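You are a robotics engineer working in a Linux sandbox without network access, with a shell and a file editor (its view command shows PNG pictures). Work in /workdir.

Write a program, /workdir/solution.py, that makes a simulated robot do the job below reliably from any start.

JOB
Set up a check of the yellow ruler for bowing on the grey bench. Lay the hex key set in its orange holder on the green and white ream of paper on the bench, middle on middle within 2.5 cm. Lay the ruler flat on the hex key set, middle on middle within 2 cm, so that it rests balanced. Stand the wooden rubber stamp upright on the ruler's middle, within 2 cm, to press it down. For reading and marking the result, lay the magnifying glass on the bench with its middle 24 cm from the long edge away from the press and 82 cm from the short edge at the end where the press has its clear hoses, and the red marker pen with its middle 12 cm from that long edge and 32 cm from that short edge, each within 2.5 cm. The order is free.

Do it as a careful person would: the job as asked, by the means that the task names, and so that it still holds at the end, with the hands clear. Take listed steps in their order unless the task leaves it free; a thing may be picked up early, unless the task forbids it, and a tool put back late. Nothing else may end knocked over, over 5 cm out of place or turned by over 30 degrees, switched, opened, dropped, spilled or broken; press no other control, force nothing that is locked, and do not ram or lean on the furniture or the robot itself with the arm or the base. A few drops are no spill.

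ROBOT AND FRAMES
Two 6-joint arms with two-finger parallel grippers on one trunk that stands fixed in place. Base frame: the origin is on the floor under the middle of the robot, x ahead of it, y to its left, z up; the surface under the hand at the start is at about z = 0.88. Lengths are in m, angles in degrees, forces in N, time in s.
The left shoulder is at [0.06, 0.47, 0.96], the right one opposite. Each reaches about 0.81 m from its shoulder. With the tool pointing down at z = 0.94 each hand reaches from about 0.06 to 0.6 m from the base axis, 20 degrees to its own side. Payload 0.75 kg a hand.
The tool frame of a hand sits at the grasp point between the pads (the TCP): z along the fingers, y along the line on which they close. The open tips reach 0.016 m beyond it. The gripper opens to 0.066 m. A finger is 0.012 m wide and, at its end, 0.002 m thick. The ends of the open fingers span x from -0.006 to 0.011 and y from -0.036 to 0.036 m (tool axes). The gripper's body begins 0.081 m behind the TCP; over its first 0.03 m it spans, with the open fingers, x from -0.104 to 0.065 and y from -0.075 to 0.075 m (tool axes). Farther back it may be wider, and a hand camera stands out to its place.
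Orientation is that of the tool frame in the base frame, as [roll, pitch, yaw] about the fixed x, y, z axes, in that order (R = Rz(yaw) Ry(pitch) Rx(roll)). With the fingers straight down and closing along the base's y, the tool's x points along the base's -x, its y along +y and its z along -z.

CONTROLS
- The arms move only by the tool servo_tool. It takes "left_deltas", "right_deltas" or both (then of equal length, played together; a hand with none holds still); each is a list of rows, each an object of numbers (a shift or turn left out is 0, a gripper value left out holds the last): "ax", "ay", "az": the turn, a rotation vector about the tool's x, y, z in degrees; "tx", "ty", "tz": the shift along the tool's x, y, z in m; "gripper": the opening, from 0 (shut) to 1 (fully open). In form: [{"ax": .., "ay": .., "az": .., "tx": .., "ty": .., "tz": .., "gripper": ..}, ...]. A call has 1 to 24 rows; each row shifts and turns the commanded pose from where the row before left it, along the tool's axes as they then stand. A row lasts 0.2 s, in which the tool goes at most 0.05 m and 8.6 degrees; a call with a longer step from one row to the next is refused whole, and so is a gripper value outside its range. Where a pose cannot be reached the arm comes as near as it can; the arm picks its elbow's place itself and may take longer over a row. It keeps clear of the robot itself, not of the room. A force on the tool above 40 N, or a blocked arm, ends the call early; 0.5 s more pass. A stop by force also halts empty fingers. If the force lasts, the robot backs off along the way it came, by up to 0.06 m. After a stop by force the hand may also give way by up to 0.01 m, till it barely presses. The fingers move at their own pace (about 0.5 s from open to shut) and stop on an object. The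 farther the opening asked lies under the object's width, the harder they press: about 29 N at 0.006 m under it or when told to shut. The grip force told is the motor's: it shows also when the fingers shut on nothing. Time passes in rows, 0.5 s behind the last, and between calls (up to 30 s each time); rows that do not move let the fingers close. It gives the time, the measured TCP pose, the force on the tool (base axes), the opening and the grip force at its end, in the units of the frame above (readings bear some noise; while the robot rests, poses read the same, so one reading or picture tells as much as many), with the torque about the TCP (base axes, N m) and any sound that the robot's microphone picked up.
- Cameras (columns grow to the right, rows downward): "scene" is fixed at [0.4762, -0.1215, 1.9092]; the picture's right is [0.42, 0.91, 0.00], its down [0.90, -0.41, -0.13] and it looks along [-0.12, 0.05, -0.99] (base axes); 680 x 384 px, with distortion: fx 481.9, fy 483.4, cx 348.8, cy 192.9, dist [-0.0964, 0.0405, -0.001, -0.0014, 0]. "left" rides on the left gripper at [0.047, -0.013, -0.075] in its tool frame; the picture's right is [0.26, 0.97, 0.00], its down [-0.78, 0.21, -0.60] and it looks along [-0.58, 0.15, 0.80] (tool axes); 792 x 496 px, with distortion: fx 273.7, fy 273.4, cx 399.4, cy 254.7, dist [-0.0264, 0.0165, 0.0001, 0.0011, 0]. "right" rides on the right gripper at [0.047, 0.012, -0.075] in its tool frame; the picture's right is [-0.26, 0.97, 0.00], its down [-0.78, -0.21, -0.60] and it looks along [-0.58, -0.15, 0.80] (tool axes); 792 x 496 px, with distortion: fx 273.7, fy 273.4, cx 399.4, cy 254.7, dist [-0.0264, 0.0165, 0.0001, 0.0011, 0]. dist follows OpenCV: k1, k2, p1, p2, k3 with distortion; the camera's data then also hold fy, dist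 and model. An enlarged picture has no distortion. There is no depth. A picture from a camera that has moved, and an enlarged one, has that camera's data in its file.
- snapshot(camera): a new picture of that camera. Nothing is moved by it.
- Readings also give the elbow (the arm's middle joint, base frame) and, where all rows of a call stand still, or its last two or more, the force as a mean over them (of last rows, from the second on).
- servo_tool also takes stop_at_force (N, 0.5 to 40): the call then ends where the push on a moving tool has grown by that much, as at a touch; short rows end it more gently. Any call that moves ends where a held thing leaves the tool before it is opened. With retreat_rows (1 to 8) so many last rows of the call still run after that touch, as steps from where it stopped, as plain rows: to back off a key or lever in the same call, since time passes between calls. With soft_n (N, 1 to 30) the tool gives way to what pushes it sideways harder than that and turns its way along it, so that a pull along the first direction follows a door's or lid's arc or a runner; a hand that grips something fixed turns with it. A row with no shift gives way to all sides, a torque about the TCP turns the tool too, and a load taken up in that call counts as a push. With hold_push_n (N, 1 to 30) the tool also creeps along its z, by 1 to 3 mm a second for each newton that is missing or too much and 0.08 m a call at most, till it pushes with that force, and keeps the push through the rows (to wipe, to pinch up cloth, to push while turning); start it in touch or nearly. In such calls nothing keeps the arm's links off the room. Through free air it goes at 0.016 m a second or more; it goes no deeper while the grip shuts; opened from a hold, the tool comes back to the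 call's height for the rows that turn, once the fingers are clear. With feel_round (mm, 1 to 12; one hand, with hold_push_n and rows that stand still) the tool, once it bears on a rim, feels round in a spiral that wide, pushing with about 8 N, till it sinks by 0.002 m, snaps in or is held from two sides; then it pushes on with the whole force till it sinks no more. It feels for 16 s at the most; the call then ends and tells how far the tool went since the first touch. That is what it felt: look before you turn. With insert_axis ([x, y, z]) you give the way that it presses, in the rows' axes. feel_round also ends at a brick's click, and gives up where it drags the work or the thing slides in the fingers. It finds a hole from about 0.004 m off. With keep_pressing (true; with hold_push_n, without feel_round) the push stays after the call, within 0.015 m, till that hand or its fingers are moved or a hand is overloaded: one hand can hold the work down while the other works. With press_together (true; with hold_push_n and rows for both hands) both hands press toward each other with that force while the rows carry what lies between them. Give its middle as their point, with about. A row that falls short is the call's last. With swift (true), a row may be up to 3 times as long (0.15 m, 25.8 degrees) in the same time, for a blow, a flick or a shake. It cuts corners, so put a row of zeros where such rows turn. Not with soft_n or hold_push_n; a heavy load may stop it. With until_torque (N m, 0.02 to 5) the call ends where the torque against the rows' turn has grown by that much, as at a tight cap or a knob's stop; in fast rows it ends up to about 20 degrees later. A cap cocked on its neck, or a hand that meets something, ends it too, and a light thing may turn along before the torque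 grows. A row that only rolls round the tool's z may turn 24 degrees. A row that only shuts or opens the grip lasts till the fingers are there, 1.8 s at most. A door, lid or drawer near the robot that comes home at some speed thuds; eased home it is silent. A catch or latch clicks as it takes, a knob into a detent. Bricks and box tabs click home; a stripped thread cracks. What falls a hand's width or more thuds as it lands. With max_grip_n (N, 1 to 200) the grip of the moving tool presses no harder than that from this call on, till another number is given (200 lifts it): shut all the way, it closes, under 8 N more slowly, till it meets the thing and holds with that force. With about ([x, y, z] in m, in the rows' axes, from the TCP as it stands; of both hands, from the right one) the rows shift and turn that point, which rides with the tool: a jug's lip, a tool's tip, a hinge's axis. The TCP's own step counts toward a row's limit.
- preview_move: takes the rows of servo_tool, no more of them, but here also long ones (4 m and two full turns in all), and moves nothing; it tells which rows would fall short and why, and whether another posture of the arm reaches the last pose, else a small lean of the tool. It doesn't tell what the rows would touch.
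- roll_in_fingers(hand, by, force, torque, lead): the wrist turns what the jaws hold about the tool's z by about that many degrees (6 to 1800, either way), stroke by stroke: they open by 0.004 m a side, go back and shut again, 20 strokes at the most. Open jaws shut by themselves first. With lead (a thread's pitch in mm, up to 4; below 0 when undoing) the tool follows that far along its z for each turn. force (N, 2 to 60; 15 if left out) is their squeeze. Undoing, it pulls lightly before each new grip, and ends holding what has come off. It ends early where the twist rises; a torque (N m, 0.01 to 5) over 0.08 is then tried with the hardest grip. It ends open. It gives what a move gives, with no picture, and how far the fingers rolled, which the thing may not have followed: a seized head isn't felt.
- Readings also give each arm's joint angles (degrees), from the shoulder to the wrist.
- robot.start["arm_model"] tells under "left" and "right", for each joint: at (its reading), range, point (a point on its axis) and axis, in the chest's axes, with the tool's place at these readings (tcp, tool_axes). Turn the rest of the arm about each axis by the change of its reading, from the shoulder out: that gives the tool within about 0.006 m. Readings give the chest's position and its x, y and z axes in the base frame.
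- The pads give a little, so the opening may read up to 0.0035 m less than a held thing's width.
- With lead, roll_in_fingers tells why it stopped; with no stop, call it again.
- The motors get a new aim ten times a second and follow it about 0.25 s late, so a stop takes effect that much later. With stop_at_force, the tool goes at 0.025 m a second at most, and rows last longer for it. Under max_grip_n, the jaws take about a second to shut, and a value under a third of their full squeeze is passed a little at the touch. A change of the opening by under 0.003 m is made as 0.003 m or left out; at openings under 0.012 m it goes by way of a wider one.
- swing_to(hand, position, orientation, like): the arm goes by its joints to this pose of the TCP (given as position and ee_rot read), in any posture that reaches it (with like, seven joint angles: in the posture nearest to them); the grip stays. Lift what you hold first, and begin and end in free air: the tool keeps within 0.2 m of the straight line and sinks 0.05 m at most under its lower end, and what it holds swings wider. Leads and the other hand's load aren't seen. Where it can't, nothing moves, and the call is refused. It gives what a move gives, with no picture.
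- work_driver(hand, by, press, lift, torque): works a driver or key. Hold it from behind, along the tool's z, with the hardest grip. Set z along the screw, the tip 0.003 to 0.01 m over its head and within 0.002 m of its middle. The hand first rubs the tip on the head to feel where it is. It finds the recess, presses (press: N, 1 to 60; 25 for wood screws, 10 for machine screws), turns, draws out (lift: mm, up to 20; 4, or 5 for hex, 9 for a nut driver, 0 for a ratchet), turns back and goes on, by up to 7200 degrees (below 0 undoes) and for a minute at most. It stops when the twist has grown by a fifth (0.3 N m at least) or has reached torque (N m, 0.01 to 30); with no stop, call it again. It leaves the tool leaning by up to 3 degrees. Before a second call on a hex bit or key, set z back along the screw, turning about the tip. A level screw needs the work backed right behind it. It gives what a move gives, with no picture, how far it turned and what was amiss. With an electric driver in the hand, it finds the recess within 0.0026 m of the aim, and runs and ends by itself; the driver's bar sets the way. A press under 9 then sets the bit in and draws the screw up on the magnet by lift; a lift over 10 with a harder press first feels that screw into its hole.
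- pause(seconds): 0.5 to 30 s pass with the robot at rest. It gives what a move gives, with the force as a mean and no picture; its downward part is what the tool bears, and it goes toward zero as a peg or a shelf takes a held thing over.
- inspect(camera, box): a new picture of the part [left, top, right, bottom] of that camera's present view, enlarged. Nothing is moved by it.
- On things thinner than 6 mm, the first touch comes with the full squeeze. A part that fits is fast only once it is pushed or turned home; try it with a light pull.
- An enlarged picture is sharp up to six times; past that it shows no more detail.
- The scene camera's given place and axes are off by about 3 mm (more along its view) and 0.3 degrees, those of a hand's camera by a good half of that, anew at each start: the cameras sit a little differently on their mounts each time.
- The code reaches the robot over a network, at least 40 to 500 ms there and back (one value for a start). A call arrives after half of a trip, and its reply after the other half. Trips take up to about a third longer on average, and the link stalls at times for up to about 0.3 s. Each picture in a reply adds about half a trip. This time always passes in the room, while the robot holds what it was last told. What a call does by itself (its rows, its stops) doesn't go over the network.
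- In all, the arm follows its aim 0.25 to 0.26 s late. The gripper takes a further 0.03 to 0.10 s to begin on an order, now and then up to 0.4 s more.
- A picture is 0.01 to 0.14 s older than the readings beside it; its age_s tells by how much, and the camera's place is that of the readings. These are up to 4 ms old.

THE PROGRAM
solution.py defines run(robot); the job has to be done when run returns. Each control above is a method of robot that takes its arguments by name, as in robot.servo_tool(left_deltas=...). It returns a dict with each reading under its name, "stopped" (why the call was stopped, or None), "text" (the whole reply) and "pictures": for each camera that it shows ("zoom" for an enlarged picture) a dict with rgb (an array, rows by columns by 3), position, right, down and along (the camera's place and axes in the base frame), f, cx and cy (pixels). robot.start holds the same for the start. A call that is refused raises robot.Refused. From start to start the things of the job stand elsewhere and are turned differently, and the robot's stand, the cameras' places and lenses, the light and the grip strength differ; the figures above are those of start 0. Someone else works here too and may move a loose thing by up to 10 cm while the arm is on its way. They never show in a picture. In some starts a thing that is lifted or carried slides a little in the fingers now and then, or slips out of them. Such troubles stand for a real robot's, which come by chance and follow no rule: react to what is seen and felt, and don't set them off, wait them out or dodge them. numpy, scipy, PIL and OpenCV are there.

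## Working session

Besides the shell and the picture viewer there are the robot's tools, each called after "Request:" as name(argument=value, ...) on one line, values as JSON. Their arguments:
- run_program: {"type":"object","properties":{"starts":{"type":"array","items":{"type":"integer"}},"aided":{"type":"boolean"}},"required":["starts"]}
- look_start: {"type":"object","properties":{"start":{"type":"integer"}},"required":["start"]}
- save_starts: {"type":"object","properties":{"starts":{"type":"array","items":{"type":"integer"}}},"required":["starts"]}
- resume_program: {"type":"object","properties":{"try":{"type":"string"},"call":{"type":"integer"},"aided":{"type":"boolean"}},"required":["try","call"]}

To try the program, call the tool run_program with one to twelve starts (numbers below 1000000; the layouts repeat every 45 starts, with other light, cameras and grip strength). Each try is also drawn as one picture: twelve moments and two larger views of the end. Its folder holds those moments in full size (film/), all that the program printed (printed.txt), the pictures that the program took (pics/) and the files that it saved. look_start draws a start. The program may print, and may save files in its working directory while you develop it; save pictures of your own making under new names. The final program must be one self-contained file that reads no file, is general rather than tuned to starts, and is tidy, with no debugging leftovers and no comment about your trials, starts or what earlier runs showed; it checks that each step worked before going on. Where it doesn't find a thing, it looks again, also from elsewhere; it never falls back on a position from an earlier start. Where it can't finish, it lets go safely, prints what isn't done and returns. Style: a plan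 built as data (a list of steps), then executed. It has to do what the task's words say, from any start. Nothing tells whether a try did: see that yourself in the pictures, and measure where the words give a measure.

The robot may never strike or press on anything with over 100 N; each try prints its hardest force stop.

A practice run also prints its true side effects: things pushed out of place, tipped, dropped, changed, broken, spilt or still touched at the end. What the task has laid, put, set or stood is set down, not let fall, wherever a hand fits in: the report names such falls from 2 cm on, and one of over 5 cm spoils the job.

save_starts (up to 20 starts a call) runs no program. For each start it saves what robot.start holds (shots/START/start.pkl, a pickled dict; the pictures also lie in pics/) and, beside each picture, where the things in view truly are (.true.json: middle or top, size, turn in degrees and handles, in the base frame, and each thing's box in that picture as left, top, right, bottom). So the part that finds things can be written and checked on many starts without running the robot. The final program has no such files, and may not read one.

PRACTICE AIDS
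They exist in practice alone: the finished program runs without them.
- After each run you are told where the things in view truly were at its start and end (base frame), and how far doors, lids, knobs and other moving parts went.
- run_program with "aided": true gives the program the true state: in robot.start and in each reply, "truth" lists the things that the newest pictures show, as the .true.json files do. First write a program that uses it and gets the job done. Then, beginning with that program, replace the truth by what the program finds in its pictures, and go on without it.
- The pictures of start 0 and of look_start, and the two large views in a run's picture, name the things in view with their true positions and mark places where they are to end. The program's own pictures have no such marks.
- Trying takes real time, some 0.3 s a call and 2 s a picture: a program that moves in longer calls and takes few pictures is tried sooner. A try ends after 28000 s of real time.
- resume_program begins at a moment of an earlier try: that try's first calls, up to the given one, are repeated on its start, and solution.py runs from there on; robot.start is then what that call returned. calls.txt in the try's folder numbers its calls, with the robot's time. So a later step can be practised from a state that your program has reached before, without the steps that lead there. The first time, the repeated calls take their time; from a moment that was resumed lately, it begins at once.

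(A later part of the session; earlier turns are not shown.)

Request:
run_program(starts=[48,50,51,52,56,59])

```text
start 48: the program ran to its end; ended at 961 s after 570 calls; force stops 0; side effects: stamp tipped; stamp was dropped, not set down; stamp was not pressed home; picture: runs/015_start48/film.png
truly, at the start (base frame, m): hex key set middle [0.492, 0.14, 0.894], turned 180.0 degrees; ream of paper middle [0.52, -0.06, 0.906], turned 180.0 degrees; ruler middle [0.39, -0.206, 0.881], turned 180.0 degrees; rubber stamp middle [0.381, -0.28, 0.919], turned 180.0 degrees; magnifying glass middle [0.436, -0.487, 0.889], turned 180.0 degrees; layout bench top [0.62, -0.38, 0.88], turned 180.0 degrees; marker pen middle [0.391, 0.341, 0.889], turned 180.0 degrees; blank blue card middle [0.67, 0.145, 0.88], its own corners [[0.57, 0.297, 0.88], [0.56, 0.0, 0.88], [0.77, -0.007, 0.88], [0.78, 0.289, 0.88]], 100% lying open
truly, at the end (base frame, m): hex key set middle [0.524, -0.056, 0.946], turned 132.0 degrees; ream of paper middle [0.52, -0.06, 0.906], turned 180.0 degrees; ruler middle [0.522, -0.056, 0.962], turned -141.0 degrees; rubber stamp middle [0.557, -0.284, 0.896], turned 161.0 degrees; magnifying glass middle [0.436, -0.487, 0.889], turned 180.0 degrees; layout bench top [0.62, -0.38, 0.88], turned 180.0 degrees; marker pen middle [0.391, 0.098, 0.889], turned -179.0 degrees
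truly, parts that move: air blast knob turns from -120 (shut) to 120 (open) degrees: 0 at the start, 0 to 0 on the way, 0 at the end
Trouble: dropped on purpose.
Trouble: not to be seen: rubber stamp.
Not done: rubber stamp, magnifying glass.

start 50: the program ran to its end; ended at 780 s after 662 calls; force stops 1, the hardest at 40 N; side effects: ruler was not pressed home; picture: runs/015_start50/film.png
truly, at the start (base frame, m): hex key set middle [0.303, 0.177, 0.894], turned 180.0 degrees; ream of paper middle [0.505, -0.049, 0.906], turned -180.0 degrees; ruler middle [0.318, -0.2, 0.881], turned 180.0 degrees; rubber stamp middle [0.478, -0.246, 0.919], turned 180.0 degrees; magnifying glass middle [0.377, -0.42, 0.889], turned 180.0 degrees; layout bench top [0.57, -0.38, 0.88], turned 180.0 degrees; marker pen middle [0.34, 0.323, 0.889], turned 180.0 degrees; blank blue card middle [0.62, 0.145, 0.88], its own corners [[0.52, 0.297, 0.88], [0.51, 0.0, 0.88], [0.72, -0.007, 0.88], [0.73, 0.289, 0.88]], 100% lying open; finished work tray middle [0.615, -0.545, 0.895], turned -90.0 degrees; gold flower proof card middle [0.615, -0.545, 0.884], its own corners [[0.51, -0.397, 0.884], [0.51, -0.694, 0.884], [0.72, -0.694, 0.884], [0.72, -0.397, 0.884]], 100% lying open
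truly, at the end (base frame, m): hex key set middle [0.501, -0.044, 0.946], turned 130.0 degrees; ream of paper middle [0.505, -0.051, 0.906], turned -180.0 degrees; ruler middle [0.503, -0.05, 0.962], turned 41.0 degrees; rubber stamp middle [0.478, -0.246, 0.919], turned 180.0 degrees; magnifying glass middle [0.456, -0.407, 0.889], turned -109.0 degrees; layout bench top [0.57, -0.38, 0.88], turned 180.0 degrees; marker pen middle [0.344, 0.098, 0.889], turned 71.0 degrees
truly, parts that move: air blast knob turns from -120 (shut) to 120 (open) degrees: 0 at the start, 0 to 0 on the way, 0 at the end; spray bottle trigger turns from 0 (shut) to 20 (open) degrees: -0 at the start, -0 to -0 on the way, -0 at the end
Trouble: dropped on purpose.
Trouble: the right arm stopped in row 2 (right hand): the force on the tool passed its lim
Trouble: the ruler is not where it was.
Trouble: the ruler is not in the right hand.
Not done: rubber stamp.

start 51: the program ran to its end; ended at 863 s after 607 calls; force stops 0; side effects: stamp tipped; stamp was dropped, not set down; stamp was not pressed home; hex key set was let fall 3 cm into its place; magnifying glass was let fall 5 cm into its place; picture: runs/015_start51/film.png
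truly, at the start (base frame, m): hex key set middle [0.455, 0.26, 0.894], turned -180.0 degrees; ream of paper middle [0.47, 0.04, 0.906], turned 180.0 degrees; ruler middle [0.337, -0.15, 0.881], turned -180.0 degrees; rubber stamp middle [0.537, -0.17, 0.919], turned -180.0 degrees; magnifying glass middle [0.388, -0.296, 0.889], turned -180.0 degrees; layout bench top [0.57, -0.28, 0.88], turned -180.0 degrees; marker pen middle [0.338, 0.316, 0.889], turned -180.0 degrees; blank blue card middle [0.62, 0.245, 0.88], its own corners [[0.52, 0.397, 0.88], [0.51, 0.1, 0.88], [0.72, 0.093, 0.88], [0.73, 0.39, 0.88]], 100% lying open
truly, at the end (base frame, m): hex key set middle [0.475, 0.053, 0.946], turned 136.0 degrees; ream of paper middle [0.47, 0.04, 0.906], turned 180.0 degrees; ruler middle [0.476, 0.052, 0.962], turned -100.0 degrees; rubber stamp middle [0.34, -0.249, 0.896], turned 126.0 degrees; magnifying glass middle [0.454, -0.3, 0.889], turned -110.0 degrees; layout bench top [0.57, -0.28, 0.88], turned -180.0 degrees; marker pen middle [0.334, 0.198, 0.889], turned -180.0 degrees
truly, parts that move: air blast knob turns from -120 (shut) to 120 (open) degrees: 0 at the start, 0 to 0 on the way, 0 at the end; spray bottle trigger turns from 0 (shut) to 20 (open) degrees: -0 at the start, -0 to -0 on the way, -0 at the end
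Trouble: dropped on purpose.
Trouble: the left arm stopped in row 7 (left hand): the held thing left the tool; the comm
Trouble: the right arm stopped in row 22 (right hand): the held thing left the tool; the c
Trouble: not to be seen: rubber stamp.
Not done: rubber stamp.

start 52: the program ran to its end; ended at 897 s after 594 calls; force stops 0; side effects: stamp tipped; stamp was dropped, not set down; stamp was not pressed home; picture: runs/015_start52/film.png
truly, at the start (base frame, m): hex key set middle [0.444, 0.134, 0.894], turned 180.0 degrees; ream of paper middle [0.455, -0.03, 0.906], turned 178.0 degrees; ruler middle [0.329, -0.175, 0.881], turned 180.0 degrees; rubber stamp middle [0.468, -0.241, 0.919], turned 180.0 degrees; magnifying glass middle [0.367, -0.484, 0.889], turned 180.0 degrees; layout bench top [0.57, -0.33, 0.88], turned 180.0 degrees; marker pen middle [0.42, 0.29, 0.889], turned 180.0 degrees
truly, at the end (base frame, m): hex key set middle [0.454, -0.031, 0.946], turned 128.0 degrees; ream of paper middle [0.455, -0.03, 0.906], turned 178.0 degrees; ruler middle [0.455, -0.032, 0.962], turned -103.0 degrees; rubber stamp middle [0.473, -0.265, 0.896], turned 176.0 degrees; magnifying glass middle [0.367, -0.484, 0.889], turned 180.0 degrees; layout bench top [0.57, -0.33, 0.88], turned 180.0 degrees; marker pen middle [0.336, 0.152, 0.888], turned 139.0 degrees
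truly, parts that move: air blast knob turns from -120 (shut) to 120 (open) degrees: 0 at the start, 0 to 0 on the way, 0 at the end
Trouble: dropped on purpose.
Trouble: the right arm stopped in row 6 (right hand): the held thing left the tool; the co
Trouble: not to be seen: rubber stamp.
Not done: rubber stamp, magnifying glass.

start 56: the program ran to its end; ended at 939 s after 618 calls; force stops 0; side effects: stamp tipped; stamp was dropped, not set down; stamp was not pressed home; picture: runs/015_start56/film.png
truly, at the start (base frame, m): hex key set middle [0.425, 0.136, 0.894], turned -180.0 degrees; ream of paper middle [0.425, -0.027, 0.906], turned -171.0 degrees; ruler middle [0.351, -0.206, 0.881], turned -180.0 degrees; rubber stamp middle [0.317, -0.259, 0.919], turned -180.0 degrees; magnifying glass middle [0.333, -0.511, 0.889], turned -180.0 degrees; layout bench top [0.57, -0.33, 0.88], turned -180.0 degrees; marker pen middle [0.351, 0.225, 0.889], turned -180.0 degrees; finished work tray middle [0.615, -0.495, 0.895], turned -90.0 degrees; gold flower proof card middle [0.615, -0.495, 0.884], its own corners [[0.51, -0.347, 0.884], [0.51, -0.644, 0.884], [0.72, -0.644, 0.884], [0.72, -0.347, 0.884]], 100% lying open; blank blue card middle [0.62, 0.195, 0.88], its own corners [[0.52, 0.347, 0.88], [0.51, 0.05, 0.88], [0.72, 0.043, 0.88], [0.73, 0.34, 0.88]], 100% lying open
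truly, at the end (base frame, m): hex key set middle [0.418, -0.015, 0.946], turned 130.0 degrees; ream of paper middle [0.425, -0.027, 0.906], turned -171.0 degrees; ruler middle [0.418, -0.015, 0.962], turned 49.0 degrees; rubber stamp middle [0.388, -0.297, 0.896], turned -167.0 degrees; magnifying glass middle [0.457, -0.343, 0.889], turned -142.0 degrees; layout bench top [0.57, -0.33, 0.88], turned -180.0 degrees; marker pen middle [0.341, 0.166, 0.889], turned 154.0 degrees
truly, parts that move: air blast knob turns from -120 (shut) to 120 (open) degrees: 0 at the start, 0 to 0 on the way, 0 at the end
Trouble: dropped on purpose.
Trouble: the right arm stopped in row 17 (right hand): the held thing left the tool; the c
Trouble: not to be seen: rubber stamp.
Not done: rubber stamp.

start 59: the program ran to its end; ended at 704 s after 473 calls; force stops 0; side effects: ruler was not pressed home; picture: runs/015_start59/film.png
truly, at the start (base frame, m): hex key set middle [0.448, 0.179, 0.894], turned 180.0 degrees; ream of paper middle [0.537, -0.03, 0.906], turned -91.0 degrees; ruler middle [0.366, -0.204, 0.881], turned 180.0 degrees; rubber stamp middle [0.622, -0.28, 0.919], turned 180.0 degrees; magnifying glass middle [0.373, -0.454, 0.889], turned 180.0 degrees; layout bench top [0.62, -0.33, 0.88], turned 180.0 degrees; marker pen middle [0.404, 0.29, 0.889], turned 180.0 degrees; blank blue card middle [0.67, 0.195, 0.88], its own corners [[0.57, 0.347, 0.88], [0.56, 0.05, 0.88], [0.77, 0.043, 0.88], [0.78, 0.339, 0.88]], 100% lying open
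truly, at the end (base frame, m): hex key set middle [0.534, -0.015, 0.946], turned 144.0 degrees; ream of paper middle [0.537, -0.03, 0.906], turned -91.0 degrees; ruler middle [0.529, -0.014, 0.962], turned -133.0 degrees; rubber stamp middle [0.531, -0.014, 1.002], turned -132.0 degrees; magnifying glass middle [0.507, -0.347, 0.889], turned -111.0 degrees; layout bench top [0.62, -0.33, 0.88], turned 180.0 degrees; marker pen middle [0.39, 0.151, 0.889], turned 179.0 degrees
truly, parts that move: air blast knob turns from -120 (shut) to 120 (open) degrees: 0 at the start, 0 to 0 on the way, 0 at the end; head stop knob turns from 0 (shut) to 270 (open) degrees: 0 at the start, 0 to 0 on the way, 0 at the end; start button slides from 0 (shut) to 4 (open) mm: -0 at the start, -0 to -0 on the way, -0 at the end; main switch turns from 0 (shut) to 90 (open) degrees: 90 at the start, 90 to 90 on the way, 90 at the end
Trouble: dropped on purpose.
Trouble: the right arm stopped in row 2 (right hand): the held thing left the tool; the co
Trouble: the ruler is not where it was.
Trouble: the right arm stopped in row 12 (right hand): the held thing left the tool; the c
All is done.
```

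```bash
cd /workdir && wc -l src/*.py && cat src/a_geometry.py src/b_things.py src/c_vision.py
```

```text
   88 src/a_geometry.py
  156 src/b_things.py
  205 src/c_vision.py
  238 src/d_scene.py
  226 src/e_arm.py
  167 src/f_planner.py
  426 src/g_job.py
 1506 total
"""Sets up a check of the ruler for bowing: hex key set on the ream, ruler on the hex key set,
stamp on the ruler, and the magnifying glass and the marker at their places on the bench.

The scene camera finds the things and the bench's edges.  Each hand camera is then matched to
that scene, which tells how far the arm truly is from its readings.  All places are in the base
frame as the scene camera sees it; lengths are in metres, angles in radians.
"""
from collections import namedtuple

import cv2
import numpy as np
from scipy.spatial import ConvexHull
from scipy.spatial.transform import Rotation

# ------------------------------------------------------------------------------------ geometry

DEG = np.pi / 180
UP = np.array([0.0, 0.0, 1.0])
BENCH_Z = 0.88


class Trouble(Exception):
    """A step did not work out."""


def turn_about(axis, angle):
    """Rotation matrices about the x (0), y (1) or z (2) axis, for one angle or many."""
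    angle = np.asarray(angle, float)
    i, j = (axis + 1) % 3, (axis + 2) % 3
    matrix = np.zeros(angle.shape + (3, 3))
    matrix[..., axis, axis] = 1
    matrix[..., i, i] = matrix[..., j, j] = np.cos(angle)
    matrix[..., j, i] = np.sin(angle)
    matrix[..., i, j] = -np.sin(angle)
    return matrix


def pose_of(position, rotation=np.eye(3)):
    """Poses are 4 x 4 matrices; leading axes broadcast."""
    position, rotation = np.asarray(position, float), np.asarray(rotation, float)
    pose = np.zeros(np.broadcast_shapes(position.shape[:-1], rotation.shape[:-2]) + (4, 4))
    pose[..., :3, :3], pose[..., :3, 3], pose[..., 3, 3] = rotation, position, 1
    return pose


def inverse(pose):
    back = np.swapaxes(pose[..., :3, :3], -1, -2)
    return pose_of(-(back @ pose[..., :3, 3:])[..., 0], back)


def apply(pose, points):
    return points @ np.swapaxes(pose[..., :3, :3], -1, -2) + pose[..., None, :3, 3]


def shifted(pose, shift):
    return pose_of(pose[..., :3, 3] + shift, pose[..., :3, :3])


def twisted(pose, twist):
    """The pose shifted by twist[:3] and turned about its own origin by twist[3:], in base axes."""
    turn = Rotation.from_rotvec(twist[..., 3:].reshape(-1, 3)).as_matrix().reshape(twist.shape[:-1] + (3, 3))
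    return pose_of(pose[..., :3, 3] + twist[..., :3], turn @ pose[..., :3, :3])


def twist_between(start, end):
    return np.r_[end[:3, 3] - start[:3, 3], Rotation.from_matrix(end[:3, :3] @ start[:3, :3].T).as_rotvec()]


def heading(pose):
    return np.arctan2(pose[..., 1, 0], pose[..., 0, 0])


def wrapped(angle, period=2 * np.pi):
    return (angle + period / 2) % period - period / 2


def apart(a, b):
    """Horizontal distance between two poses."""
    return np.linalg.norm(a[..., :2, 3] - b[..., :2, 3], axis=-1)


def cross_matrix(v):
    return np.cross(np.eye(3), v)


def grid(*axes):
    return np.stack(np.meshgrid(*axes, indexing="ij"), -1).reshape(-1, len(axes))


# -------------------------------------------------------------------------------------- things

class Solid:
    """A convex part: its faces for distances and hiding, its edges for outlines."""

    def __init__(self, corners, tint=None):
        hull = ConvexHull(corners)
        self.tint, self.corners = tint, corners[hull.vertices]
        self.faces = np.unique(hull.equations.round(6), axis=0)
        edges = []
        for face, neighbours in enumerate(hull.neighbors):
            for k, other in enumerate(neighbours):
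                normals = hull.equations[[face, other], :3]
                if other > face and normals[0] @ normals[1] < 0.9999:
                    edges.append([*corners[np.delete(hull.simplices[face], k)], *normals])
        self.edges = np.array(edges)

    def distance(self, points):
        return (points @ self.faces[:, :3].T + self.faces[:, 3]).max(-1)

    def crossed(self, eye, points, reach):
        """Whether the rays from the eye through the points enter the part within reach (1: the point)."""
        start = self.faces[:, :3] @ eye + self.faces[:, 3]
        slope = (points - eye) @ self.faces[:, :3].T
        at = -start / np.where(np.abs(slope) < 1e-12, 1e-12, slope)
        enter = np.where(slope < 0, at, 0).max(1)
        leave = np.where(slope >= 0, at, np.inf).min(1)
        return (enter < leave) & (enter < reach) & (leave > 0)

    def outline(self, eye):
        """Start, end and outward direction of the edges that bound the part as seen from the eye."""
        facing = np.einsum("ijk,ik->ij", self.edges[:, 2:], eye - self.edges[:, 0]) > 0
        edges = self.edges[facing[:, 0] != facing[:, 1]]
        return edges[:, 0], edges[:, 1], edges[:, 2] + edges[:, 3]


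class Patch:
    """A level patch of colour, given by its border, anticlockwise from above."""

    def __init__(self, border, height, tint):
        self.tint, self.corners = tint, np.c_[border, np.full(len(border), height)]

    def outline(self, eye):
        count = len(self.corners) - 1 if eye[2] > self.corners[0, 2] else 0
        start, end = self.corners[:count], self.corners[1:count + 1]
        return start, end, np.cross(end - start, UP)


def block(x, y, z, tint=None):
    return Solid(grid(x, y, z), tint)


def turned(axis, profile, tint, centre=(0, 0, 0), sides=16, squash=1.0):
    """A body of revolution about the x or z axis, from (place along the axis, radius) pairs."""
    angle = np.arange(sides) * 2 * np.pi / sides
    rings = [np.c_[np.full(sides, at), radius * np.cos(angle), squash * radius * np.sin(angle)]
             for at, radius in profile]
    return Solid(np.roll(np.vstack(rings), axis, 1) + centre, tint)


class Shape:
    """A kind of thing, with its long side along x and its middle at the origin."""

    def __init__(self, size, solids, patches=()):
        self.size, self.solids = np.array(size), solids
        self.seen = [part for part in (*solids, *patches) if part.tint]
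        self.corners = np.vstack([part.corners for part in (*solids, *patches)])
        self.bounds = self.corners.min(0), self.corners.max(0)
        points = np.vstack([self.corners] + [
            np.linspace(start, end, int(np.linalg.norm(end - start) / 0.008) + 2)
            for solid in solids for start, end in solid.edges[:, :2]])
        points = points[np.argsort(-np.linalg.norm(points / (np.ptp(points, axis=0) + 1e-6), axis=1))]
        self.skin = points[np.unique(points // 0.012, axis=0, return_index=True)[1]]

    def lying_at(self, x, y, yaw, support=BENCH_Z):
        x, y = np.broadcast_arrays(x, y)
        return pose_of(np.stack([x, y, np.full(x.shape, support + self.size[2] / 2)], -1), turn_about(2, yaw))


REAM, HEX, RULER = "ream of paper", "hex key set", "ruler"
STAMP, GLASS, MARKER = "rubber stamp", "magnifying glass", "marker pen"
SHAPES = {
    REAM: Shape((0.300, 0.212, 0.0525), [block((-0.15, 0.15), (-0.106, 0.106), (-0.02625, 0.02625))], [
        Patch([(0.003, 0.0135), (0.1485, 0.0135), (0.1485, 0.105), (-0.1485, 0.105), (-0.1485, 0.0135),
               (-0.0755, 0.0135), (-0.0755, 0.076), (0.003, 0.076), (0.003, 0.0135)], 0.02625, "green"),
        Patch([(-0.148, 0.01), (-0.148, -0.1045), (0.148, -0.1045), (0.148, 0.01)], 0.02625, "white")]),
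    HEX: Shape((0.105, 0.036, 0.028), [
        block((-0.052, 0.052), (0.0125, 0.018), (-0.0135, 0.0135), "orange"),
        block((-0.052, 0.052), (-0.018, -0.0125), (-0.0135, 0.0135), "orange"),
        block((-0.051, 0.051), (-0.0165, 0.0165), (-0.013, 0.013))]),
    RULER: Shape((0.312, 0.034, 0.003), [block((-0.156, 0.156), (-0.017, 0.017), (-0.0015, 0.0015), "yellow")]),
    STAMP: Shape((0.062, 0.032, 0.078), [
        Solid(np.vstack([grid((-0.0305, 0.0305), (-0.0128, 0.0128), (-0.036, -0.0235)),
                         grid((-0.0285, 0.0285), (-0.0148, 0.0148), (-0.036, -0.0235)),
                         grid((-0.0285, 0.0285), (-0.0128, 0.0128), [-0.0215])]), "wood"),
        block((-0.027, 0.027), (-0.0152, 0.0152), (-0.039, -0.03)),
        turned(2, [(-0.0215, 0.008), (-0.003, 0.007)], "wood"),
        turned(2, [(-0.003, 0.007), (0.0125, 0.0132), (0.0195, 0.0154), (0.0255, 0.0157), (0.0313, 0.0135),
                   (0.0356, 0.0088), (0.039, 0.002)], "wood")]),
    GLASS: Shape((0.190, 0.083, 0.018), [
        turned(2, [(-0.005, 0.0415), (0.005, 0.0415)], "dark", (-0.0535, 0, 0), 24),
        turned(0, [(-0.013, 0.0085), (0.015, 0.0085)], "dark", squash=0.72),
        turned(0, [(0.015, 0.0085), (0.06, 0.0125), (0.084, 0.012), (0.092, 0.008), (0.095, 0.002)], "dark",
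               squash=0.72)]),
    MARKER: Shape((0.135, 0.020, 0.018), [
        turned(0, [(-0.0675, 0.007), (-0.063, 0.0092), (-0.021, 0.0092)], "red"),
        turned(0, [(-0.018, 0.009), (0.0595, 0.009)], "white"),
        turned(0, [(0.0595, 0.0087), (0.0675, 0.0087)], "red")]),
}


class Thing:
    def __init__(self, shape, pose):
        self.shape, self.pose = shape, pose

    def distance(self, points):
        """How far the points lie outside it; only roughly where that is far."""
        local = (points - self.pose[:3, 3]) @ self.pose[:3, :3]
        distance = np.maximum(self.shape.bounds[0] - local, local - self.shape.bounds[1]).max(-1)
        near = distance < 0.04
        distance[near] = np.maximum(distance[near], np.min([solid.distance(local[near])
                                                            for solid in self.shape.solids], 0))
        return distance

    def hides(self, eye, points, reach=1.0, but=None):
        back = inverse(self.pose)
        eye, points = apply(back, eye[None])[0], apply(back, points)
        hidden = np.zeros(len(points), bool)
        for solid in self.shape.solids:
            if solid is not but:
                hidden |= solid.crossed(eye, points, reach)
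        return hidden

    def top(self):
        return apply(self.pose, self.shape.corners)[:, 2].max()

    def bottom(self):
        return apply(self.pose, self.shape.corners)[:, 2].min()


FULL_OPENING = 0.066
TIP = 0.016
# Sections of a finger: how far behind the tip, inner face, outer face, least x, greatest x.
FINGER_BULK = [(0.000, 0.000, 0.002, -0.004, 0.008), (0.055, 0.006, 0.025, -0.020, 0.026),
               (0.070, 0.008, 0.028, -0.024, 0.032), (0.097, 0.008, 0.028, -0.020, 0.022)]
FINGER_AS_SEEN = [(0.000, -0.0004, 0.0022, -0.001, 0.0086), (0.025, 0.0022, 0.0136, -0.0101, 0.0134),
                  (0.070, 0.0068, 0.0342, -0.0266, 0.0221)]


def fingers(sections, opening, margin=0.0, tint=None):
    """That part of both fingers in the tool frame, grown by the margin."""
    corners = np.vstack([
        grid((low - margin, high + margin), (inner - margin, outer + margin), [TIP - back + margin * (back == 0)])
        for back, inner, outer, low, high in sections]) + (0, opening / 2, 0)
    return [Solid(corners, tint), Solid(corners * (1, -1, 1), tint)]

# -------------------------------------------------------------------------------------- vision

def ramp(value, low, high):
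    return np.clip((value - low) / (high - low), 0, 1)


# How well a colour fits a tint, from log(red / green), log(green / blue) and log(brightness),
# all taken against the bench's grey.
TINTS = {
    "yellow": lambda a, b, l: ramp(b, 0.2, 0.5) * ramp(a, -0.2, -0.08) * ramp(a / np.maximum(b, 0.1), 0.55, 0.35),
    "orange": lambda a, b, l: ramp(a, 0.12, 0.36) * ramp(b, 0.05, 0.2) * ramp(a / np.maximum(b, 0.1), 0.45, 0.7),
    "wood": lambda a, b, l: (ramp(a + b, 0.18, 0.48) * ramp(b, 0.06, 0.16) * ramp(a / np.maximum(b, 0.1), 0.25, 0.45)
                             * ramp(a / np.maximum(b, 0.1), 1.5, 1.05)),
    "red": lambda a, b, l: ramp(a, 0.2, 0.6) * ramp(b / np.maximum(a, 0.1), 0.55, 0.3),
    "green": lambda a, b, l: ramp(b - a, 0.14, 0.34) * ramp(a, -0.02, -0.1),
    "blue": lambda a, b, l: ramp(-a - b, 0.1, 0.24) * ramp(l, -0.3, -0.1),
    "white": lambda a, b, l: ramp(l, 0.1, 0.3) * ramp(np.abs(a) + np.abs(b), 0.28, 0.16),
    "dark": lambda a, b, l: ramp(l, -0.45, -0.85) * ramp(np.abs(a) + np.abs(b), 0.45, 0.25),
}
# Mixes of red, green and blue, one of which falls sharply at a tint's border.
CONTRASTS = {"yellow": [(0.5, 0.5, -1)], "orange": [(1, -0.4, -0.6)], "wood": [(1, 0, -1), (0, -0.5, 0)],
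             "red": [(1, -0.5, -0.5)], "green": [(-0.7, 0.6, -0.5)], "blue": [(-0.6, 0.1, 1)],
             "white": [(0.3, 0.4, 0.3)], "dark": [(-0.3, -0.4, -0.3)]}
# The colourless tints are also known by a step in log(brightness) against what lies just outside.
LIGHT_STEPS = {"white": 0.08, "dark": -0.22}


class View:
    """A picture with its camera.  blockers are things that may hide others in it."""

    def __init__(self, picture, blockers=()):
        self.image = picture["rgb"].astype(np.float32)
        self.focal = np.array([picture["f"], picture.get("fy", picture["f"])])
        self.centre = np.array([picture["cx"], picture["cy"]])
        self.lens = np.asarray(picture.get("dist", np.zeros(5)), float)
        axes = np.c_[picture["right"], picture["down"], picture["along"]]
        self.pose = pose_of(picture["position"], Rotation.from_matrix(axes).as_matrix())
        self.size = np.array(self.image.shape[1::-1])
        self.blockers, self.grey = list(blockers), np.full(3, 160.0)

    @property
    def eye(self):
        return self.pose[:3, 3]

    def project(self, points):
        """Pixels of the points, and whether they lie in the picture."""
        local = (points - self.eye) @ self.pose[:3, :3]
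        x, y = (local[..., k] / np.maximum(local[..., 2], 1e-4) for k in (0, 1))
        k1, k2, p1, p2 = self.lens[:4]
        r2 = x * x + y * y
        gain = 1 + k1 * r2 + k2 * r2 * r2
        pixels = self.centre + self.focal * np.stack([x * gain + 2 * p1 * x * y + p2 * (r2 + 2 * x * x),
                                                      y * gain + 2 * p2 * x * y + p1 * (r2 + 2 * y * y)], -1)
        inside = (local[..., 2] > 0.01) & (r2 < 3) & ((pixels > 1) & (pixels < self.size - 2)).all(-1)
        return pixels, inside

    def colours(self, pixels):
        """Colours at a 2-d array of pixels."""
        pixels = np.clip(pixels, -9, 9999).astype(np.float32)
        return cv2.remap(self.image, pixels[..., 0], pixels[..., 1], cv2.INTER_LINEAR, borderMode=cv2.BORDER_REPLICATE)

    def shows(self, points, things=()):
        """Pixels of the points, and whether nothing known keeps them from being seen."""
        pixels, seen = self.project(points)
        for thing in (*self.blockers, *things):
            seen[seen] = ~thing.hides(self.eye, points[seen], 0.999)
        return pixels, seen

    def balance(self, on_bench, things):
        """Takes the bench's grey from the colourless pixels that should show the bare bench."""
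        pixels = grid(np.linspace(0.02, 0.98, 56), np.linspace(0.02, 0.98, 36)) * self.size
        rays = np.c_[(pixels - self.centre) / self.focal, np.ones(len(pixels))] @ self.pose[:3, :3].T
        points = self.eye + rays * (BENCH_Z - self.eye[2]) / np.minimum(rays[:, 2:], -0.01)
        pixels, seen = self.shows(points[on_bench(points) & (rays[:, 2] < -0.2)], things)
        if seen.sum() >= 20:
            colours = self.colours(pixels[seen][None])[0]
            colours = colours[(np.ptp(np.log(colours + 6), axis=1) < 0.25) & (colours.mean(1) > 60)]
            if len(colours) >= 10:
                level = np.log(colours.mean(1))
                self.grey = np.median(colours[np.abs(level - np.sort(level)[int(0.4 * len(level))]) < 0.12], 0)

    def tones(self, colours):
        logs = np.log((colours + 6) / (self.grey + 6))
        return logs[..., 0] - logs[..., 1], logs[..., 1] - logs[..., 2], logs.mean(-1)

    def tones_at(self, points):
        """Tones at a 2-d array of points, and whether those lie in the picture."""
        pixels, inside = self.project(points)
        return np.array(self.tones(self.colours(pixels))), inside


def outline_points(view, thing, part, others, spacing):
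    """Visible points on the part's outline, their pixels, and the outward direction in the picture."""
    rotation = thing.pose[:3, :3]
    start, end, outward = part.outline((view.eye - thing.pose[:3, 3]) @ rotation)
    counts = np.maximum(1, np.linalg.norm(end - start, axis=1) // spacing).astype(int)
    edge = np.repeat(np.arange(len(counts)), counts)
    share = (np.arange(len(edge)) - (np.cumsum(counts) - counts)[edge] + 0.5) / counts[edge]
    points = apply(thing.pose, start[edge] + share[:, None] * (end - start)[edge])
    along, outward = (end - start)[edge] @ rotation.T, outward[edge] @ rotation.T
    normal = np.cross(along, points - view.eye)
    normal *= (np.sign((normal * outward).sum(1)) / np.linalg.norm(normal, axis=1))[:, None]
    pixels, seen = view.shows(points + 0.0008 * normal, others)
    if isinstance(part, Solid):
        seen[seen] = ~thing.hides(view.eye, (points + 0.0008 * normal)[seen], np.inf, but=part)
    points, along = points[seen], along[seen] / np.linalg.norm(along[seen], axis=1)[:, None]
    pixels = view.project(points)[0]
    tangent = view.project(points + 1e-4 * along)[0] - pixels
    across = tangent[:, ::-1] * (1, -1) / np.maximum(np.linalg.norm(tangent, axis=1), 1e-9)[:, None]
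    across *= np.sign(((view.project(points + 1e-4 * normal[seen])[0] - pixels) * across).sum(1))[:, None]
    return points, pixels, across


def border_offsets(view, tint, pixels, across, reach):
    """How many pixels farther out the tint's border truly lies (nan where there is none)."""
    steps = np.arange(-reach - 4, reach + 5)
    colours = view.colours(pixels[:, None] + steps[:, None] * across[:, None])
    redness, yellowness, light = view.tones(colours)
    fit = TINTS[tint](redness, yellowness, light)
    inner = np.maximum(fit[:, 1:-7], np.maximum(fit[:, 2:-6], fit[:, 3:-5]))
    outer = np.minimum(fit[:, 5:-3], np.minimum(fit[:, 6:-2], fit[:, 7:-1]))
    border = (inner > 0.5) & (inner - outer > 0.45)
    if tint in LIGHT_STEPS:
        step = light[:, 2:-6] - light[:, 6:-2]
        border |= ((step / LIGHT_STEPS[tint] > 1)
                   & (TINTS[tint](redness[:, 2:-6], yellowness[:, 2:-6], light[:, 2:-6] + step) > 0.5))
    value = colours / view.grey @ np.array(CONTRASTS[tint], np.float32).T
    fall = (value[:, :-2] - value[:, 2:]).max(-1)
    before, slope, after = fall[:, 2:-4], fall[:, 3:-3], fall[:, 4:-2]
    border &= (slope >= before) & (slope >= after) & (slope > 0.02)
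    score = border * np.sqrt(np.abs(slope)) / (1 + (1.5 * steps[4:-4] / reach) ** 2)
    rows, best = np.arange(len(pixels)), score.argmax(1)
    before, slope, after = before[rows, best], slope[rows, best], after[rows, best]
    offsets = best - reach + 0.5 * (after - before) / np.maximum(2 * slope - before - after, 1e-6)
    found = pixels + offsets[:, None] * across
    return np.where(border[rows, best] & ((found > 2) & (found < view.size - 3)).all(1), offsets, np.nan)


def match_outline(view, thing, others, reach):
    """Points on the thing's outline, their offsets in pixels, and the offsets' gradients in space."""
    spacing = np.clip(np.linalg.norm(thing.shape.size) / 60, 0.002, 0.005)
    found = [(np.zeros((0, 3)), np.zeros(0), np.zeros((0, 3)))]
    for part in thing.shape.seen:
        points, pixels, across = outline_points(view, thing, part, others, spacing)
        if len(points):
            gradient = np.stack([((view.project(points + 1e-4 * axis)[0] - pixels) * across).sum(1) / 1e-4
                                 for axis in np.eye(3)], 1)
            found.append((points, border_offsets(view, part.tint, pixels, across, reach), gradient))
    return [np.concatenate(column) for column in zip(*found)]


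def fit_twist(matches, pivot, spread, moved, reach):
    """The twist about the pivot that best explains the matches, given its prior covariance (spread)
    and the twist already made.  Returns it with its information matrix."""
    points, offsets, gradient = (column[np.isfinite(matches[1])] for column in matches)
    rows = np.c_[gradient, np.cross(points - pivot, gradient)]
    noise = np.hypot(0.7, 0.0005 * np.linalg.norm(gradient, axis=1))
    twist = np.zeros(6)
    for width in np.geomspace(max(reach / 2, 1.5), max(reach / 8, 1.0), 5):
        weight = 0.1 / noise ** 2 / (1 + ((offsets - rows @ twist) / np.maximum(width, 1.5 * noise)) ** 2) ** 2
        information = rows.T @ (weight[:, None] * rows)
        pull = rows.T @ (weight * (offsets + rows @ moved))
        twist = spread @ np.linalg.solve(np.eye(6) + information @ spread, pull) - moved
    return twist, information


def agreement(view, thing, others):
    """The share of the thing's outline that shows where it should, with extra weight on its ends or sides,
    whichever are worse.  None if too little of it is in view."""
    points, offsets, gradient = match_outline(view, thing, others, 8)
    if len(points) < 15:
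        return None
    scale = np.linalg.norm(gradient, axis=1)
    agree = np.abs(np.nan_to_num(offsets, nan=99)) < 3 * np.hypot(0.7, 0.0005 * scale)
    facing = (gradient @ thing.pose[:3, :2] / scale[:, None]).T ** 2
    return (agree.mean() + min([agree.mean()] + [row @ agree / row.sum() for row in facing if row.sum() > 3])) / 2


def narrowing(reach):
    return [max(4, int(reach * 0.6 ** k)) for k in range(int(np.log(max(reach, 5) / 4) / 0.5) + 3)]


def fit_thing(view, thing, others, spread, reach):
    """Moves the thing onto its outline in the view, searching so many pixels far.  Returns the agreement."""
    moved = np.zeros(6)
    for width in narrowing(reach):
        twist, _ = fit_twist(match_outline(view, thing, others, width), thing.pose[:3, 3], spread, moved, width)
        thing.pose, moved = twisted(thing.pose, twist), moved + twist
    return agreement(view, thing, others) or 0.0


def fit_camera(view, things, spread, reach):
    """Moves the view's camera, and the blockers that ride with it, till the things lie on their outlines.
    Returns the information matrix of its pose and the share of the outlines that were found."""
    moved = np.zeros(6)
    for width in narrowing(reach):
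        found = [match_outline(view, thing, [other for other in things if other is not thing], width)
                 for thing in things]
        points, offsets, gradient = [np.concatenate(column) for column in zip(*found)]
        twist, information = fit_twist((points, offsets, -gradient), view.eye, spread, moved, width)
        change = twisted(view.pose, twist) @ inverse(view.pose)
        view.pose, moved = change @ view.pose, moved + twist
        view.blockers = [Thing(blocker.shape, change @ blocker.pose) for blocker in view.blockers]
    return information, np.isfinite(offsets).sum() / max(len(offsets), 40)
```

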